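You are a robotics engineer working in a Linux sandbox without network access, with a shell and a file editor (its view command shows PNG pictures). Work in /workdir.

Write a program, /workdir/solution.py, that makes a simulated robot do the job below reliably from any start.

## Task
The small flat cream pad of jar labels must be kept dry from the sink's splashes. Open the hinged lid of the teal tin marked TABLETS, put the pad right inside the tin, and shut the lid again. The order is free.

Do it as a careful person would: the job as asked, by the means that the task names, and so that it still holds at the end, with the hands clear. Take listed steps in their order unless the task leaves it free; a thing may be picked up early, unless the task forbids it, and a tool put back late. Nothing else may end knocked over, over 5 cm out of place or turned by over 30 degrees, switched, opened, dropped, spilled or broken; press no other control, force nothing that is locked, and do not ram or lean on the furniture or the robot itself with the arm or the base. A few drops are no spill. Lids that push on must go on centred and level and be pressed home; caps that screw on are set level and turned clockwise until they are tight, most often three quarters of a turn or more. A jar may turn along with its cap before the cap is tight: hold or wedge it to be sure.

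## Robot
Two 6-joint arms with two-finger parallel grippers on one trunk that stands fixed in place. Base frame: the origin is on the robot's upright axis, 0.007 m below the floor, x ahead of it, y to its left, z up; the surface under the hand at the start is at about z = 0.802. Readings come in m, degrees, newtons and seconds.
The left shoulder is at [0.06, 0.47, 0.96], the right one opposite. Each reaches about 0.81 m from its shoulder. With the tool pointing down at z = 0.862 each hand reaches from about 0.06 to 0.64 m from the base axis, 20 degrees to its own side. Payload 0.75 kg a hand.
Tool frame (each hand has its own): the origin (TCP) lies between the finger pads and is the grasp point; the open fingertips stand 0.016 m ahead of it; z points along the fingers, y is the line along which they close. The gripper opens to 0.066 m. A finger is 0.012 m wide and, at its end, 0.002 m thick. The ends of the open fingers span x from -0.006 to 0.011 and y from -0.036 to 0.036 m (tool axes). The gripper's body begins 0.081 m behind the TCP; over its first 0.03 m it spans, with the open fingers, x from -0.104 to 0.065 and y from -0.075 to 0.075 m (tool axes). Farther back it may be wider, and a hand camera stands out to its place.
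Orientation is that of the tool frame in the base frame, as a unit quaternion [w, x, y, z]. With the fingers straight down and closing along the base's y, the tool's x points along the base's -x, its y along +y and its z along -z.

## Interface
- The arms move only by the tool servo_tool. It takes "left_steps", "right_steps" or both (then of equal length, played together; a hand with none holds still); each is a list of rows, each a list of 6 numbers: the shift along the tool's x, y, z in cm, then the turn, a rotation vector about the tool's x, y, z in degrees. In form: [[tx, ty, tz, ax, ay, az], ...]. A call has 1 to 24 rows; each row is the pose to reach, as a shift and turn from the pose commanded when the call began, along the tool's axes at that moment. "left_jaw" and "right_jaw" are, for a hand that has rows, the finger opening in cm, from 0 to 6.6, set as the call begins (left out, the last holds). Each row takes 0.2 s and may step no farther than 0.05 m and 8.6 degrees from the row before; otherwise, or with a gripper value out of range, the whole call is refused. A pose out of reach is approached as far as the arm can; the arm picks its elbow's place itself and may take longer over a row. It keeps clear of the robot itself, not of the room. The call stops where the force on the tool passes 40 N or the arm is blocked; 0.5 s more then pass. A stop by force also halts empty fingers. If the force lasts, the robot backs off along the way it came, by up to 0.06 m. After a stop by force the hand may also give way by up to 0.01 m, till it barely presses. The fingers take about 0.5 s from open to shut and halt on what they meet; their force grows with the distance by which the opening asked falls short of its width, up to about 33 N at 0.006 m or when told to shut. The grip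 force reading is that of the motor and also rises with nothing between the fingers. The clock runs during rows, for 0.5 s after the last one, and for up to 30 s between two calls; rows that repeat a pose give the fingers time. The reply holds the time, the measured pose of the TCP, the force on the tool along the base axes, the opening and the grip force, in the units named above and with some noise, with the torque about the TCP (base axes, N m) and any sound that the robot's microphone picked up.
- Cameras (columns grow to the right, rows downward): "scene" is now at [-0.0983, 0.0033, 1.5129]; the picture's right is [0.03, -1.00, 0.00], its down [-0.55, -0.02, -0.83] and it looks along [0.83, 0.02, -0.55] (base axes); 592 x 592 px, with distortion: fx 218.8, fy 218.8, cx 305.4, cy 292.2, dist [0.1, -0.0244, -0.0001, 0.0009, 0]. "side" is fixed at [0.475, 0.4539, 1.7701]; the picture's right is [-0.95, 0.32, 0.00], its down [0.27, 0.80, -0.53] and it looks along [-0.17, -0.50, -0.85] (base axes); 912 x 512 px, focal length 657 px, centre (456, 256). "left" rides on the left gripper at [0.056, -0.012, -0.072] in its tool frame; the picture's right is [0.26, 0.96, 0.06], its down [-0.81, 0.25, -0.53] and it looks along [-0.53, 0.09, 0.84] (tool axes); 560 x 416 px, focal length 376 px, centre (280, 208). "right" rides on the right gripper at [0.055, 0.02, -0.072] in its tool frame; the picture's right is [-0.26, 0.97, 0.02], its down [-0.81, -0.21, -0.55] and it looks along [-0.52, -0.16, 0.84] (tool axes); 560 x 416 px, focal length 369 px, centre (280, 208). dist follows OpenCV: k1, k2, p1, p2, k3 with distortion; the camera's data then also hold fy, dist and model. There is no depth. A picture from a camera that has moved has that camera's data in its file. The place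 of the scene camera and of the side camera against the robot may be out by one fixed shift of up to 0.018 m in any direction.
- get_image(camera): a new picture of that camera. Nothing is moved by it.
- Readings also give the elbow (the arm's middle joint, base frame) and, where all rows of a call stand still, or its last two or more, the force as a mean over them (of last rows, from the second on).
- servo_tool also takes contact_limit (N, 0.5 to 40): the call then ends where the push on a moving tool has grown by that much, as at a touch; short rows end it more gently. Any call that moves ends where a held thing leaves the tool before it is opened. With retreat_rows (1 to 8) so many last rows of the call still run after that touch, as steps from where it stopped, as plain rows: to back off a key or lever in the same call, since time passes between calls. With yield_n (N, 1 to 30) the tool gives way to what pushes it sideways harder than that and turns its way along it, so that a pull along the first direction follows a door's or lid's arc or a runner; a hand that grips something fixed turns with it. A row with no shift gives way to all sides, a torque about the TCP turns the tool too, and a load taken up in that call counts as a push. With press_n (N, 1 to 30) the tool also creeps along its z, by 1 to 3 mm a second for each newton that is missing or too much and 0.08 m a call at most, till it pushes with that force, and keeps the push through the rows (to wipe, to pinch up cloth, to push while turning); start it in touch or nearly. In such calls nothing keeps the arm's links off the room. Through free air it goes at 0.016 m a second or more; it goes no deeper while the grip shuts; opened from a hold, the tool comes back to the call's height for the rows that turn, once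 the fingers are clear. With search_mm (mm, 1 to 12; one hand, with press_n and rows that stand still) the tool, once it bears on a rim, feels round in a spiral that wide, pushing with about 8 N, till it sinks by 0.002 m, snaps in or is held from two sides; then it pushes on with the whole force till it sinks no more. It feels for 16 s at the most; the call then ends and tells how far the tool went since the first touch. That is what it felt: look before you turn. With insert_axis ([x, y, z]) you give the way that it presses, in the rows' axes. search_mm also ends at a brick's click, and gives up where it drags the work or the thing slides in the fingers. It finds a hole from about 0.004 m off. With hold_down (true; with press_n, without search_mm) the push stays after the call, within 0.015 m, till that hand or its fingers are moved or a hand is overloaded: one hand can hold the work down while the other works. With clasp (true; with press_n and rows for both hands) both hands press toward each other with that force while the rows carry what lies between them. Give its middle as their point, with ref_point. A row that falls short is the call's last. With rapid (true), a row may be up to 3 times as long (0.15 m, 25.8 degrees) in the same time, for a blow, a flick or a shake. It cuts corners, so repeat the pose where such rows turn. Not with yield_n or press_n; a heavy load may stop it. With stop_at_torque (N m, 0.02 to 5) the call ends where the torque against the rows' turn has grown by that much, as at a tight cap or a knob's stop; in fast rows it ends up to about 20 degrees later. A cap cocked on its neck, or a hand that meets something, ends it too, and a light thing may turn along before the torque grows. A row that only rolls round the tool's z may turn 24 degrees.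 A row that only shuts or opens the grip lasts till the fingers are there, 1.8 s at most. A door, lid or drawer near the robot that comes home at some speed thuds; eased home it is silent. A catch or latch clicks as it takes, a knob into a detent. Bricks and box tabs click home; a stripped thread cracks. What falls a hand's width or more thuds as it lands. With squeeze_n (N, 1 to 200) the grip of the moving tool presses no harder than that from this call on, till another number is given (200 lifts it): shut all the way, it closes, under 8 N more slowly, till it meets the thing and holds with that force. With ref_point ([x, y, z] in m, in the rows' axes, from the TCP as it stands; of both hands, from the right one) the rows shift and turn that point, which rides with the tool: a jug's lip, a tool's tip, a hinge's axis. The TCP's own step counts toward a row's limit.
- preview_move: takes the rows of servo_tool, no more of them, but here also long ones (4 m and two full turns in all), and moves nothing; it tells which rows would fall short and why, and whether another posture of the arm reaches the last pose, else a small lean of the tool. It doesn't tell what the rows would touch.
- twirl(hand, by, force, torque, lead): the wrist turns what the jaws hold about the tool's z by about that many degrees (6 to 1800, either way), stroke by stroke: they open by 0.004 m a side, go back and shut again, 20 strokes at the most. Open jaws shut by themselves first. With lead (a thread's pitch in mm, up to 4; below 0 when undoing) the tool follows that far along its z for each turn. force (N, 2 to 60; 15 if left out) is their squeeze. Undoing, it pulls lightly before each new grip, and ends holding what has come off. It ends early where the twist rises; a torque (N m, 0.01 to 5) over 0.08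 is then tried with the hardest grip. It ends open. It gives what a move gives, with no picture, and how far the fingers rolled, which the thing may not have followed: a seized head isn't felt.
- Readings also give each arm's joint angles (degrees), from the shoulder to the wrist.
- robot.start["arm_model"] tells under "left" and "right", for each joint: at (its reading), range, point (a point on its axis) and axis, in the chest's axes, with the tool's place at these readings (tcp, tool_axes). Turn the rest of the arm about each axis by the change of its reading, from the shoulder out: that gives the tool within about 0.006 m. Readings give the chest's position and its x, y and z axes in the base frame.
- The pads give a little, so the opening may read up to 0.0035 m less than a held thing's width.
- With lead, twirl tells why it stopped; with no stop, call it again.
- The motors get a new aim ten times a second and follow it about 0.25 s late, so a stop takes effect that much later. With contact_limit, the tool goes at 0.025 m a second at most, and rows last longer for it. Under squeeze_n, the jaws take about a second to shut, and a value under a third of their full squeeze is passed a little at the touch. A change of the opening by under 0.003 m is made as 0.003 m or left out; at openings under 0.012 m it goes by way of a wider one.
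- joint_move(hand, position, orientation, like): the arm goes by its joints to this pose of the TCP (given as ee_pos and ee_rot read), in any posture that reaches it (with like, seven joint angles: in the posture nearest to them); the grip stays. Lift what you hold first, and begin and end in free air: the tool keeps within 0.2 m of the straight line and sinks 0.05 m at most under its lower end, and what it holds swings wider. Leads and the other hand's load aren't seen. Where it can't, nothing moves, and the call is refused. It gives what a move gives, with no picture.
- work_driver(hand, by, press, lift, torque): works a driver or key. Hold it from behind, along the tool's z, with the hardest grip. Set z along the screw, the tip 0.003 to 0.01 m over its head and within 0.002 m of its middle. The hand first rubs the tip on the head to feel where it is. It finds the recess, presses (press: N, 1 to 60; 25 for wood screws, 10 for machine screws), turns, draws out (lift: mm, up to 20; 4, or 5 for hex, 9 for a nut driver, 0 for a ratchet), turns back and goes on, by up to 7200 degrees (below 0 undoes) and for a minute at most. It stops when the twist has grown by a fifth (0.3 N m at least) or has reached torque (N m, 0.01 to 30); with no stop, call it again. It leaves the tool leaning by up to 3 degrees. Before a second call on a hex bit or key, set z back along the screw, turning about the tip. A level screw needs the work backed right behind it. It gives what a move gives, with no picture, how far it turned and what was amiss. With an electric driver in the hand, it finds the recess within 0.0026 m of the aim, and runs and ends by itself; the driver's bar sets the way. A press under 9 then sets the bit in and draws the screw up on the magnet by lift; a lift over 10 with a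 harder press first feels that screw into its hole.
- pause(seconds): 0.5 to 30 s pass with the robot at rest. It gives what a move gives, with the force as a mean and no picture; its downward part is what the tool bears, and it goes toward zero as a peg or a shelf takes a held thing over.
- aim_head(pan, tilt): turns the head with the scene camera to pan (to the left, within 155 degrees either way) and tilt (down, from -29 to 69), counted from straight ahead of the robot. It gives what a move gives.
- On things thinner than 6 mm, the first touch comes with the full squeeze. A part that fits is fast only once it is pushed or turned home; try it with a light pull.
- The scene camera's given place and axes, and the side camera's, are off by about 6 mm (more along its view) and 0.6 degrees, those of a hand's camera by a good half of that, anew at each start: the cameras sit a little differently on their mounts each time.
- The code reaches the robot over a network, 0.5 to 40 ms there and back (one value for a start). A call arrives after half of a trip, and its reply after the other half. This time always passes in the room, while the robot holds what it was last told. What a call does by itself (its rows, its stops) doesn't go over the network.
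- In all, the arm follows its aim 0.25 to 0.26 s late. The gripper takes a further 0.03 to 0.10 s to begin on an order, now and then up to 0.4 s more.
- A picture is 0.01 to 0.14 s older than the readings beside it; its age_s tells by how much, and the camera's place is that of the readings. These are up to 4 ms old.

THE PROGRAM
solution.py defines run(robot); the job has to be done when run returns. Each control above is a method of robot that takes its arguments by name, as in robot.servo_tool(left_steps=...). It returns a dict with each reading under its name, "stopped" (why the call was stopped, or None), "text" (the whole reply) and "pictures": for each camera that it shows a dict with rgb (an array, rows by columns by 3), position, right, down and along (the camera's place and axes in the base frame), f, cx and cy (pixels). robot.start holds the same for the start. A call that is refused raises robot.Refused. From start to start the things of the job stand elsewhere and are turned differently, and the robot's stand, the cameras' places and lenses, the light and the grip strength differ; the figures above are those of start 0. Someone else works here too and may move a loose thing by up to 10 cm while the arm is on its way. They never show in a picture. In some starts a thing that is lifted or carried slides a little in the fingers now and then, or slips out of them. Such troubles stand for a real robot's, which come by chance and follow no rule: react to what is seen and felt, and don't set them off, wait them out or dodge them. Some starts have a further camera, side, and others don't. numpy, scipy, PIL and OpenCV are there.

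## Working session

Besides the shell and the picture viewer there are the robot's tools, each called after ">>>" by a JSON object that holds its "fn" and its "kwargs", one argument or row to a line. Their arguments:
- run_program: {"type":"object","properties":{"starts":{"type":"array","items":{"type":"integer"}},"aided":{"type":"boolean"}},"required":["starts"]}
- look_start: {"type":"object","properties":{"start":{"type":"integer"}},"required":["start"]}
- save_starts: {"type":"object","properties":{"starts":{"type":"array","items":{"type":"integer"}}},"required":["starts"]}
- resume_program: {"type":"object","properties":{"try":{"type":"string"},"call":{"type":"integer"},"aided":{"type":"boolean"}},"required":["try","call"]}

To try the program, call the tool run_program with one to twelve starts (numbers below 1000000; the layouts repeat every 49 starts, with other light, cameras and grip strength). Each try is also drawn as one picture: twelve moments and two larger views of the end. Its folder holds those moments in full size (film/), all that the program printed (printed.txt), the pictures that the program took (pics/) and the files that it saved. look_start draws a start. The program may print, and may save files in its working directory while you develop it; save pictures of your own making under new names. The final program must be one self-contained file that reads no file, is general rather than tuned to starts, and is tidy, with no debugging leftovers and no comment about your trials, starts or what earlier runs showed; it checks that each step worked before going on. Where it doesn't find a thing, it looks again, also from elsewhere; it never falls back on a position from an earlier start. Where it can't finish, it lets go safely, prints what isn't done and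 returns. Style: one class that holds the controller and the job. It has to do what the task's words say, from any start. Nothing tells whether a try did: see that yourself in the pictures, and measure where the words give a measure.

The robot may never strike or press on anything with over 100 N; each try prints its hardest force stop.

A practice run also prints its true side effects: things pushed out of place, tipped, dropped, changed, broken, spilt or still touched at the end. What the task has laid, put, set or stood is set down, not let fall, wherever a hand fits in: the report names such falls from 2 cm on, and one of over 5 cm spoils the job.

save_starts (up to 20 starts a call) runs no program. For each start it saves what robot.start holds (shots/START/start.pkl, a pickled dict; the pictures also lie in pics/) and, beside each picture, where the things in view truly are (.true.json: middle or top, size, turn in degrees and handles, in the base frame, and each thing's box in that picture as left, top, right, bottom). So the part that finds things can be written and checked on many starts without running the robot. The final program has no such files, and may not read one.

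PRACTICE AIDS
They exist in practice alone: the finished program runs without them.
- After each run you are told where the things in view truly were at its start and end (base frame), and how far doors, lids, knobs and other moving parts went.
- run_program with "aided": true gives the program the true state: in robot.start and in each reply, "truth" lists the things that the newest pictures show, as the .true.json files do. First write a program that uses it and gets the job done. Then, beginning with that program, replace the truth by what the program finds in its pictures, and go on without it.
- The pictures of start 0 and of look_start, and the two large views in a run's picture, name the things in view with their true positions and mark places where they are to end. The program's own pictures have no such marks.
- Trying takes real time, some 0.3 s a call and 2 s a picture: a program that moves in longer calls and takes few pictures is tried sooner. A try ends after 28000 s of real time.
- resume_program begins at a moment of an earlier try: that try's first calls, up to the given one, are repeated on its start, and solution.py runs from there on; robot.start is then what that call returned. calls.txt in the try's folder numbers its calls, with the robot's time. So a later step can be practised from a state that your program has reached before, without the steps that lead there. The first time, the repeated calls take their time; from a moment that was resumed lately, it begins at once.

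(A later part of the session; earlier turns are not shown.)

```bash
cd /workdir && md5sum solution.py tools/final_074.py && wc -l solution.py && python3 -c "import ast;t=ast.parse(open('solution.py').read());print([ (type(n).__name__, getattr(n,'name',None)) for n in t.body if isinstance(n,(ast.ClassDef,ast.FunctionDef))])" && grep -n "open(\|truth\|imwrite\|pickle\|DEV" solution.py | head
```

```text
788558891dd3ba9db7993acc15e6f736  solution.py
788558891dd3ba9db7993acc15e6f736  tools/final_074.py
1717 solution.py
[('FunctionDef', 'columns'), ('FunctionDef', 'turn'), ('FunctionDef', 'shift'), ('FunctionDef', 'displaced'), ('FunctionDef', 'carry'), ('FunctionDef', 'distance'), ('FunctionDef', 'placing'), ('FunctionDef', 'pointing'), ('FunctionDef', 'shoulder'), ('FunctionDef', 'forearm'), ('FunctionDef', 'forward'), ('FunctionDef', 'inverse'), ('FunctionDef', 'home'), ('FunctionDef', 'deflection'), ('FunctionDef', 'subdivide'), ('FunctionDef', 'slab'), ('FunctionDef', 'fingers'), ('FunctionDef', 'lowest'), ('FunctionDef', 'mirrored'), ('FunctionDef', 'standing'), ('FunctionDef', 'grid'), ('FunctionDef', 'finger_balls'), ('FunctionDef', 'arm_balls'), ('FunctionDef', 'block'), ('FunctionDef', 'box_corners'), ('FunctionDef', 'gap'), ('FunctionDef', 'clearance'), ('FunctionDef', 'apart'), ('FunctionDef', 'under_lid'), ('FunctionDef', 'ease'), ('FunctionDef', 'forgotten'), ('FunctionDef', 'raised'), ('FunctionDef', 'ink'), ('FunctionDef', 'sample'), ('ClassDef', 'Trouble'), ('ClassDef', 'LabelsIntoTin'), ('FunctionDef', 'run')]
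```

>>> {"fn": "run_program", "kwargs": {
  "starts": [1024,1025,1026,1027,1028,1029,1030,1031,1032,1033,1034,1035]
}}

```text
start 1024: the program ran to its end; ended at 308 s after 157 calls; force stops 0; side effects: none; picture: runs/075_start1024/film.png
truly, at the start (base frame, m): tablets tin lid middle [0.465, -0.005, 0.959], turned to -0.0 degrees (shut 0.0, open 100.0); pad of jar labels middle [0.415, 0.16, 0.908], turned -62.0 degrees; tablets tin middle [0.466, -0.004, 0.93], turned -25.0 degrees; left fryer dial middle [0.654, 0.263, 1.153], turned to 0.0 degrees (shut 0.0, open 240.0); right fryer dial middle [0.651, 0.089, 1.153], turned to 0.0 degrees (shut 0.0, open 240.0)
truly, at the end (base frame, m): tablets tin lid middle [0.47, -0.001, 0.959], turned to -0.0 degrees (shut 0.0, open 100.0); pad of jar labels middle [0.465, 0.002, 0.927], turned 58.0 degrees; tablets tin middle [0.471, 0.0, 0.93], turned -32.0 degrees
truly, parts that move: tablets tin lid turns from 0 (shut) to 100 (open) degrees: -0 at the start, -0 to 97.6 on the way, -0 at the end; left fryer dial turns from 0 (shut) to 240 (open) degrees: 0 at the start, 0 to 0 on the way, 0 at the end; right fryer dial turns from 0 (shut) to 240 (open) degrees: 0 at the start, 0 to 0 on the way, 0 at the end; right fryer drawer slides from 0 (shut) to 200 (open) mm: 0 at the start, 0 to 0 on the way, 0 at the end; left fryer drawer slides from 0 (shut) to 200 (open) mm: 0 at the start, 0 to 0 on the way, 0 at the end; dishwasher door turns from 0 (shut) to 88 (open) degrees: -0 at the start, -0 to -0 on the way, -0 at the end

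start 1025: the program ran to its end; ended at 173 s after 84 calls; force stops 0; side effects: none; picture: runs/075_start1025/film.png
truly, at the start (base frame, m): tablets tin lid middle [0.477, -0.002, 0.978], turned to 6.1 degrees (shut 0.0, open 100.0); pad of jar labels middle [0.54, 0.207, 0.921], turned 47.0 degrees; tablets tin middle [0.477, -0.002, 0.943], turned -62.0 degrees; dishwasher tablet middle [0.435, 0.028, 0.929], turned 33.0 degrees; dishwasher tablet middle [0.476, 0.053, 0.929], turned 28.0 degrees; left fryer dial middle [0.637, 0.219, 1.165], turned to 0.0 degrees (shut 0.0, open 240.0); right fryer dial middle [0.636, 0.044, 1.165], turned to 0.0 degrees (shut 0.0, open 240.0)
truly, at the end (base frame, m): tablets tin lid middle [0.477, -0.002, 0.972], turned to -0.0 degrees (shut 0.0, open 100.0); pad of jar labels middle [0.484, 0.012, 0.94], turned -67.0 degrees; tablets tin middle [0.477, -0.002, 0.943], turned -62.0 degrees
truly, parts that move: tablets tin lid turns from 0 (shut) to 100 (open) degrees: 6.1 at the start, -0 to 100 on the way, -0 at the end; left fryer dial turns from 0 (shut) to 240 (open) degrees: 0 at the start, 0 to 0 on the way, 0 at the end; right fryer dial turns from 0 (shut) to 240 (open) degrees: 0 at the start, 0 to 0 on the way, 0 at the end; right fryer drawer slides from 0 (shut) to 200 (open) mm: 0 at the start, 0 to 0 on the way, 0 at the end; left fryer drawer slides from 0 (shut) to 200 (open) mm: 0 at the start, 0 to 0 on the way, 0 at the end; dishwasher door turns from 0 (shut) to 88 (open) degrees: -0 at the start, -0 to -0 on the way, -0 at the end

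start 1026: the program ran to its end; ended at 800 s after 413 calls; force stops 3, the hardest at 41 N; side effects: none; picture: runs/075_start1026/film.png
truly, at the start (base frame, m): tablets tin lid middle [0.472, 0.05, 0.971], turned to -0.0 degrees (shut 0.0, open 100.0); pad of jar labels middle [0.436, 0.262, 0.92], turned 170.0 degrees; tablets tin middle [0.472, 0.049, 0.942], turned -172.0 degrees; right fryer dial middle [0.58, 0.151, 1.165], turned to 0.0 degrees (shut 0.0, open 240.0); left fryer dial middle [0.567, 0.326, 1.165], turned to 0.0 degrees (shut 0.0, open 240.0); right fryer drawer middle [0.622, 0.154, 0.994], slid to 0.0 (shut 0.0, open 0.2); left fryer drawer middle [0.609, 0.329, 0.994], slid to 0.0 (shut 0.0, open 0.2); washing-up bowl middle [0.543, -0.608, 0.881], turned -88.0 degrees; air fryer middle [0.708, 0.248, 1.07], turned -86.0 degrees
truly, at the end (base frame, m): tablets tin lid middle [0.489, 0.039, 0.971], turned to -0.0 degrees (shut 0.0, open 100.0); pad of jar labels middle [0.474, 0.059, 0.939], turned 7.0 degrees; tablets tin middle [0.489, 0.038, 0.942], turned -174.0 degrees; left fryer dial middle [0.567, 0.326, 1.165], turned to 0.0 degrees (shut 0.0, open 240.0); left fryer drawer middle [0.609, 0.329, 0.994], slid to 0.0 (shut 0.0, open 0.2); right fryer dial middle [0.58, 0.151, 1.165], turned to 0.0 degrees (shut 0.0, open 240.0)
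truly, parts that move: tablets tin lid turns from 0 (shut) to 100 (open) degrees: -0 at the start, -0 to 99.4 on the way, -0 at the end; right fryer dial turns from 0 (shut) to 240 (open) degrees: 0 at the start, 0 to 0 on the way, 0 at the end; left fryer dial turns from 0 (shut) to 240 (open) degrees: 0 at the start, 0 to 0 on the way, 0 at the end; right fryer drawer slides from 0 (shut) to 200 (open) mm: 0 at the start, 0 to 0 on the way, -0 at the end; left fryer drawer slides from 0 (shut) to 200 (open) mm: 0 at the start, 0 to 0 on the way, 0 at the end; hot tap turns from 0 (shut) to 80 (open) degrees: 0 at the start, 0 to 0 on the way, 0 at the end; dishwasher door turns from 0 (shut) to 88 (open) degrees: -0 at the start, -0 to -0 on the way, -0 at the end
Trouble: the pad isn't between the fingers.
Trouble: the pad isn't where it was seen.
Trouble: the pad isn't between the fingers.
Trouble: the pad isn't between the fingers.
Trouble: the pad isn't between the fingers.
Trouble: the pad isn't between the fingers.

start 1027: the program ran to its end; ended at 409 s after 231 calls; force stops 0; side effects: tablet tipped; picture: runs/075_start1027/film.png
truly, at the start (base frame, m): tablets tin lid middle [0.452, -0.089, 0.956], turned to -0.0 degrees (shut 0.0, open 100.0); pad of jar labels middle [0.423, 0.13, 0.906], turned -8.0 degrees; tablets tin middle [0.451, -0.089, 0.928], turned 55.0 degrees; right fryer dial middle [0.599, -0.013, 1.15], turned to 0.0 degrees (shut 0.0, open 240.0); right fryer drawer middle [0.641, -0.013, 0.979], slid to 0.0 (shut 0.0, open 0.2); left fryer dial middle [0.6, 0.162, 1.15], turned to 0.0 degrees (shut 0.0, open 240.0)
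truly, at the end (base frame, m): tablets tin lid middle [0.447, -0.076, 0.956], turned to -0.0 degrees (shut 0.0, open 100.0); pad of jar labels middle [0.439, -0.088, 0.925], turned 150.0 degrees; tablets tin middle [0.446, -0.076, 0.928], turned 61.0 degrees; left fryer dial middle [0.6, 0.162, 1.15], turned to 0.0 degrees (shut 0.0, open 240.0)
truly, parts that move: tablets tin lid turns from 0 (shut) to 100 (open) degrees: -0 at the start, -0 to 100 on the way, -0 at the end; right fryer dial turns from 0 (shut) to 240 (open) degrees: 0 at the start, 0 to 0 on the way, 0 at the end; right fryer drawer slides from 0 (shut) to 200 (open) mm: 0 at the start, 0 to 0 on the way, 0 at the end; left fryer dial turns from 0 (shut) to 240 (open) degrees: 0 at the start, 0 to 0 on the way, 0 at the end; left fryer drawer slides from 0 (shut) to 200 (open) mm: 0 at the start, 0 to 0 on the way, 0 at the end; dishwasher door turns from 0 (shut) to 88 (open) degrees: -0 at the start, -0 to -0 on the way, -0 at the end

start 1028: the program ran to its end; ended at 418 s after 240 calls; force stops 5, the hardest at 58 N; side effects: none; picture: runs/075_start1028/film.png
truly, at the start (base frame, m): tablets tin lid middle [0.383, 0.138, 0.962], turned to -0.0 degrees (shut 0.0, open 100.0); pad of jar labels middle [0.353, 0.354, 0.911], turned -53.0 degrees; tablets tin middle [0.384, 0.138, 0.933], turned -72.0 degrees; left fryer dial middle [0.587, 0.342, 1.156], turned to 0.0 degrees (shut 0.0, open 240.0); right fryer dial middle [0.604, 0.168, 1.156], turned to 0.0 degrees (shut 0.0, open 240.0); left fryer drawer middle [0.629, 0.346, 0.985], slid to 0.0 (shut 0.0, open 0.2); right fryer drawer middle [0.645, 0.172, 0.985], slid to 0.0 (shut 0.0, open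 0.2)
truly, at the end (base frame, m): tablets tin lid middle [0.386, 0.132, 0.962], turned to -0.0 degrees (shut 0.0, open 100.0); pad of jar labels middle [0.388, 0.138, 0.93], turned 15.0 degrees; tablets tin middle [0.386, 0.132, 0.933], turned -75.0 degrees; left fryer dial middle [0.587, 0.342, 1.156], turned to 0.0 degrees (shut 0.0, open 240.0); left fryer drawer middle [0.629, 0.346, 0.985], slid to 0.0 (shut 0.0, open 0.2)
truly, parts that move: tablets tin lid turns from 0 (shut) to 100 (open) degrees: -0 at the start, -0 to 100 on the way, -0 at the end; left fryer dial turns from 0 (shut) to 240 (open) degrees: 0 at the start, 0 to 0 on the way, 0 at the end; right fryer dial turns from 0 (shut) to 240 (open) degrees: 0 at the start, 0 to 0 on the way, 0 at the end; left fryer drawer slides from 0 (shut) to 200 (open) mm: 0 at the start, 0 to 0 on the way, 0 at the end; right fryer drawer slides from 0 (shut) to 200 (open) mm: 0 at the start, 0 to 0 on the way, 0 at the end; dishwasher door turns from 0 (shut) to 88 (open) degrees: -0 at the start, -0 to -0 on the way, -0 at the end

start 1029: the program ran to its end; ended at 134 s after 64 calls; force stops 0; side effects: none; picture: runs/075_start1029/film.png
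truly, at the start (base frame, m): tablets tin lid middle [0.44, 0.045, 0.983], turned to 12.1 degrees (shut 0.0, open 100.0); pad of jar labels middle [0.339, 0.244, 0.92], turned 99.0 degrees; tablets tin middle [0.441, 0.045, 0.942], turned 115.0 degrees; left fryer dial middle [0.572, 0.273, 1.165], turned to 0.0 degrees (shut 0.0, open 240.0); right fryer dial middle [0.582, 0.099, 1.165], turned to 0.0 degrees (shut 0.0, open 240.0); dishwasher tablet middle [0.445, 0.098, 0.929], turned -153.0 degrees; dishwasher tablet middle [0.482, 0.013, 0.929], turned -150.0 degrees; left fryer drawer middle [0.614, 0.276, 0.994], slid to 0.0 (shut 0.0, open 0.2); right fryer drawer middle [0.624, 0.101, 0.994], slid to 0.0 (shut 0.0, open 0.2); air fryer middle [0.712, 0.194, 1.07], turned -86.0 degrees; washing-up bowl middle [0.555, -0.662, 0.881], turned -86.0 degrees
truly, at the end (base frame, m): tablets tin lid middle [0.442, 0.045, 0.971], turned to -0.0 degrees (shut 0.0, open 100.0); pad of jar labels middle [0.421, 0.057, 0.939], turned 116.0 degrees; tablets tin middle [0.441, 0.045, 0.942], turned 115.0 degrees; left fryer dial middle [0.572, 0.273, 1.165], turned to 0.0 degrees (shut 0.0, open 240.0); left fryer drawer middle [0.614, 0.276, 0.994], slid to 0.0 (shut 0.0, open 0.2)
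truly, parts that move: tablets tin lid turns from 0 (shut) to 100 (open) degrees: 12.1 at the start, -0 to 98.3 on the way, -0 at the end; left fryer dial turns from 0 (shut) to 240 (open) degrees: 0 at the start, 0 to 0 on the way, 0 at the end; right fryer dial turns from 0 (shut) to 240 (open) degrees: 0 at the start, 0 to 0 on the way, 0 at the end; left fryer drawer slides from 0 (shut) to 200 (open) mm: 0 at the start, 0 to 0 on the way, 0 at the end; right fryer drawer slides from 0 (shut) to 200 (open) mm: 0 at the start, 0 to 0 on the way, 0 at the end; dishwasher door turns from 0 (shut) to 88 (open) degrees: -0 at the start, -0 to -0 on the way, -0 at the end

start 1030: the program ran to its end; ended at 408 s after 239 calls; force stops 0; side effects: none; picture: runs/075_start1030/film.png
truly, at the start (base frame, m): tablets tin lid middle [0.448, -0.07, 0.958], turned to -0.0 degrees (shut 0.0, open 100.0); pad of jar labels middle [0.53, 0.151, 0.907], turned -88.0 degrees; tablets tin middle [0.448, -0.071, 0.929], turned 123.0 degrees
truly, at the end (base frame, m): tablets tin lid middle [0.451, -0.066, 0.958], turned to -0.0 degrees (shut 0.0, open 100.0); pad of jar labels middle [0.44, -0.059, 0.926], turned -89.0 degrees; tablets tin middle [0.45, -0.066, 0.929], turned 121.0 degrees
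truly, parts that move: tablets tin lid turns from 0 (shut) to 100 (open) degrees: -0 at the start, -0 to 99.1 on the way, -0 at the end; right fryer dial turns from 0 (shut) to 240 (open) degrees: 0 at the start, 0 to 0 on the way, 0 at the end; right fryer drawer slides from 0 (shut) to 200 (open) mm: 0 at the start, 0 to 0 on the way, 0 at the end; left fryer dial turns from 0 (shut) to 240 (open) degrees: 0 at the start, 0 to 0 on the way, 0 at the end; left fryer drawer slides from 0 (shut) to 200 (open) mm: 0 at the start, 0 to 0 on the way, 0 at the end; dishwasher door turns from 0 (shut) to 88 (open) degrees: -0 at the start, -0 to -0 on the way, -0 at the end

start 1031: the program ran to its end; ended at 428 s after 258 calls; force stops 0; side effects: none; picture: runs/075_start1031/film.png
truly, at the start (base frame, m): tablets tin lid middle [0.373, 0.051, 0.966], turned to -0.0 degrees (shut 0.0, open 100.0); pad of jar labels middle [0.382, 0.239, 0.915], turned -98.0 degrees; tablets tin middle [0.373, 0.052, 0.937], turned 19.0 degrees; left fryer dial middle [0.543, 0.268, 1.16], turned to 0.0 degrees (shut 0.0, open 240.0); right fryer dial middle [0.557, 0.094, 1.16], turned to 0.0 degrees (shut 0.0, open 240.0); left fryer drawer middle [0.585, 0.272, 0.989], slid to 0.0 (shut 0.0, open 0.2); right fryer drawer middle [0.599, 0.097, 0.989], slid to 0.0 (shut 0.0, open 0.2); washing-up bowl middle [0.541, -0.667, 0.876], turned -86.0 degrees; air fryer middle [0.685, 0.192, 1.065], turned -86.0 degrees
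truly, at the end (base frame, m): tablets tin lid middle [0.369, 0.05, 0.966], turned to -0.0 degrees (shut 0.0, open 100.0); pad of jar labels middle [0.367, 0.054, 0.934], turned -72.0 degrees; tablets tin middle [0.369, 0.051, 0.937], turned 18.0 degrees; left fryer dial middle [0.543, 0.268, 1.16], turned to 0.0 degrees (shut 0.0, open 240.0); left fryer drawer middle [0.585, 0.272, 0.989], slid to 0.0 (shut 0.0, open 0.2)
truly, parts that move: tablets tin lid turns from 0 (shut) to 100 (open) degrees: -0 at the start, -0 to 98.8 on the way, -0 at the end; left fryer dial turns from 0 (shut) to 240 (open) degrees: 0 at the start, 0 to 0 on the way, 0 at the end; right fryer dial turns from 0 (shut) to 240 (open) degrees: 0 at the start, 0 to 0 on the way, 0 at the end; left fryer drawer slides from 0 (shut) to 200 (open) mm: 0 at the start, 0 to 0 on the way, 0 at the end; right fryer drawer slides from 0 (shut) to 200 (open) mm: 0 at the start, 0 to 0 on the way, 0 at the end; dishwasher door turns from 0 (shut) to 88 (open) degrees: -0 at the start, -0 to -0 on the way, -0 at the end

start 1032: the program ran to its end; ended at 237 s after 111 calls; force stops 0; side effects: none; picture: runs/075_start1032/film.png
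truly, at the start (base frame, m): tablets tin lid middle [0.468, -0.055, 0.972], turned to 9.2 degrees (shut 0.0, open 100.0); pad of jar labels middle [0.48, 0.232, 0.912], turned 6.0 degrees; tablets tin middle [0.468, -0.055, 0.934], turned -19.0 degrees; dishwasher tablet middle [0.417, -0.062, 0.921], turned 76.0 degrees; dishwasher tablet middle [0.43, -0.016, 0.921], turned 71.0 degrees; dishwasher tablet middle [0.461, -0.079, 0.921], turned 76.0 degrees; right fryer dial middle [0.657, 0.032, 1.157], turned to 0.0 degrees (shut 0.0, open 240.0); left fryer dial middle [0.654, 0.207, 1.157], turned to 0.0 degrees (shut 0.0, open 240.0)
truly, at the end (base frame, m): tablets tin lid middle [0.469, -0.053, 0.963], turned to -0.0 degrees (shut 0.0, open 100.0); pad of jar labels middle [0.462, -0.049, 0.931], turned 68.0 degrees; tablets tin middle [0.469, -0.052, 0.934], turned -22.0 degrees
truly, parts that move: tablets tin lid turns from 0 (shut) to 100 (open) degrees: 9.2 at the start, -0 to 98.5 on the way, -0 at the end; right fryer dial turns from 0 (shut) to 240 (open) degrees: 0 at the start, 0 to 0 on the way, 0 at the end; left fryer dial turns from 0 (shut) to 240 (open) degrees: 0 at the start, 0 to 0 on the way, 0 at the end; right fryer drawer slides from 0 (shut) to 200 (open) mm: 0 at the start, 0 to 0 on the way, 0 at the end; left fryer drawer slides from 0 (shut) to 200 (open) mm: 0 at the start, 0 to 0 on the way, 0 at the end; dishwasher door turns from 0 (shut) to 88 (open) degrees: -0 at the start, -0 to -0 on the way, -0 at the end

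start 1033: the program ran to its end; ended at 225 s after 117 calls; force stops 1, the hardest at 40 N; side effects: none; picture: runs/075_start1033/film.png
truly, at the start (base frame, m): tablets tin lid middle [0.51, -0.037, 0.962], turned to -0.0 degrees (shut 0.0, open 100.0); pad of jar labels middle [0.471, 0.234, 0.911], turned 108.0 degrees; tablets tin middle [0.511, -0.038, 0.933], turned -103.0 degrees; right fryer dial middle [0.624, 0.049, 1.156], turned to 0.0 degrees (shut 0.0, open 240.0); left fryer dial middle [0.626, 0.224, 1.156], turned to 0.0 degrees (shut 0.0, open 240.0)
truly, at the end (base frame, m): tablets tin lid middle [0.509, -0.037, 0.962], turned to -0.0 degrees (shut 0.0, open 100.0); pad of jar labels middle [0.51, -0.062, 0.93], turned 149.0 degrees; tablets tin middle [0.51, -0.038, 0.933], turned -103.0 degrees; left fryer dial middle [0.626, 0.224, 1.156], turned to 0.0 degrees (shut 0.0, open 240.0)
truly, parts that move: tablets tin lid turns from 0 (shut) to 100 (open) degrees: -0 at the start, -0 to 96.4 on the way, -0 at the end; right fryer dial turns from 0 (shut) to 240 (open) degrees: 0 at the start, 0 to 0 on the way, 0 at the end; left fryer dial turns from 0 (shut) to 240 (open) degrees: 0 at the start, 0 to 0 on the way, 0 at the end; right fryer drawer slides from 0 (shut) to 200 (open) mm: 0 at the start, 0 to 0 on the way, 0 at the end; left fryer drawer slides from 0 (shut) to 200 (open) mm: 0 at the start, 0 to 0 on the way, 0 at the end; hot tap turns from 0 (shut) to 80 (open) degrees: 0 at the start, 0 to 0 on the way, 0 at the end; dishwasher door turns from 0 (shut) to 88 (open) degrees: -0 at the start, -0 to -0 on the way, -0 at the end

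start 1034: the program ran to its end; ended at 208 s after 106 calls; force stops 0; side effects: none; picture: runs/075_start1034/film.png
truly, at the start (base frame, m): tablets tin lid middle [0.488, -0.15, 0.987], turned to 14.1 degrees (shut 0.0, open 100.0); pad of jar labels middle [0.5, 0.191, 0.922], turned -69.0 degrees; tablets tin middle [0.49, -0.15, 0.944], turned 91.0 degrees; dishwasher tablet middle [0.466, -0.101, 0.931], turned -180.0 degrees; dishwasher tablet middle [0.514, -0.149, 0.931], turned -175.0 degrees; dishwasher tablet middle [0.515, -0.103, 0.931], turned -178.0 degrees
truly, at the end (base frame, m): tablets tin lid middle [0.506, -0.126, 0.973], turned to -0.0 degrees (shut 0.0, open 100.0); pad of jar labels middle [0.503, -0.116, 0.941], turned -120.0 degrees; tablets tin middle [0.505, -0.126, 0.944], turned 89.0 degrees
truly, parts that move: tablets tin lid turns from 0 (shut) to 100 (open) degrees: 14.1 at the start, -0 to 97.7 on the way, -0 at the end; right fryer dial turns from 0 (shut) to 240 (open) degrees: 0 at the start, 0 to 0 on the way, 0 at the end; right fryer drawer slides from 0 (shut) to 200 (open) mm: 0 at the start, 0 to 0 on the way, 0 at the end; left fryer dial turns from 0 (shut) to 240 (open) degrees: 0 at the start, 0 to 0 on the way, 0 at the end; left fryer drawer slides from 0 (shut) to 200 (open) mm: 0 at the start, 0 to 0 on the way, 0 at the end

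start 1035: the program ran to its end; ended at 382 s after 215 calls; force stops 0; side effects: none; picture: runs/075_start1035/film.png
truly, at the start (base frame, m): tablets tin lid middle [0.455, 0.043, 0.961], turned to -0.0 degrees (shut 0.0, open 100.0); pad of jar labels middle [0.489, 0.196, 0.91], turned -87.0 degrees; tablets tin middle [0.454, 0.043, 0.932], turned 111.0 degrees; right fryer dial middle [0.612, 0.129, 1.154], turned to 0.0 degrees (shut 0.0, open 240.0); left fryer dial middle [0.598, 0.304, 1.154], turned to 0.0 degrees (shut 0.0, open 240.0); right fryer drawer middle [0.654, 0.133, 0.984], slid to 0.0 (shut 0.0, open 0.2)
truly, at the end (base frame, m): tablets tin lid middle [0.451, 0.043, 0.961], turned to -0.0 degrees (shut 0.0, open 100.0); pad of jar labels middle [0.438, 0.052, 0.929], turned -70.0 degrees; tablets tin middle [0.45, 0.043, 0.932], turned 113.0 degrees; left fryer dial middle [0.598, 0.304, 1.154], turned to 0.0 degrees (shut 0.0, open 240.0)
truly, parts that move: tablets tin lid turns from 0 (shut) to 100 (open) degrees: -0 at the start, -0 to 99.9 on the way, -0 at the end; right fryer dial turns from 0 (shut) to 240 (open) degrees: 0 at the start, 0 to 0 on the way, 0 at the end; left fryer dial turns from 0 (shut) to 240 (open) degrees: 0 at the start, 0 to 0 on the way, 0 at the end; right fryer drawer slides from 0 (shut) to 200 (open) mm: 0 at the start, 0 to 0 on the way, 0 at the end; left fryer drawer slides from 0 (shut) to 200 (open) mm: 0 at the start, 0 to 0 on the way, 0 at the end; dishwasher door turns from 0 (shut) to 88 (open) degrees: -0 at the start, -0 to -0 on the way, -0 at the end
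Trouble: no hand can release the catch.
```

```bash
cd /workdir && ls; ls src tools; cat final.sh mk.sh; wc -l src/*; ls runs/075_start1027; cat runs/075_start1027/printed.txt
```

```text
__pycache__
e.py
final.sh
fits.txt
mk.sh
off.sh
pics
runs
shots
solution.py
src
start0
tools
v
src:
a_head.py
b_arm.py
c_vision.py
d_plan.py
e_lid.py
f_pad.py
g_job.py

tools:
base.py
calls.py
carries.py
cat.sh
data.py
dev.py
e038.txt
e_lid_pinch.txt
e_lid_twist.txt
e_lid_vhold.txt
e_lid_w2.txt
ev.sh
expbase.py
f_pad_relay.txt
f_pad_relay2.txt
final_069.py
final_074.py
fs.py
lg.py
mont.py
off1.py
offbase.py
pr.sh
ps.py
slips.py
src_057
src_065
src_067
src_068
src_073
summ.py
summ2.py
tile.py
truth.py
vis.py
#!/bin/sh
cd /workdir && (cat src/[a-z]_*.py | grep -v '# DEV$'; printf '\n\ndef run(robot):\n    LabelsIntoTin(robot).work()\n') | python3 -c "
import sys,re
s=sys.stdin.read()
s=re.sub(r'\n+(    # -{20})',r'\n\n\1',s)
open('solution.py','w').write(s)" && python3 -m py_compile solution.py
#!/bin/sh
cd /workdir && cat src/[a-z]_*.py tools/dev.py $1 > solution.py && python3 -m py_compile solution.py
  333 src/a_head.py
  167 src/b_arm.py
  431 src/c_vision.py
  144 src/d_plan.py
  310 src/e_lid.py
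  216 src/f_pad.py
  129 src/g_job.py
 1730 total
calls.txt
film
film.png
pics
printed.txt
solution.py
```

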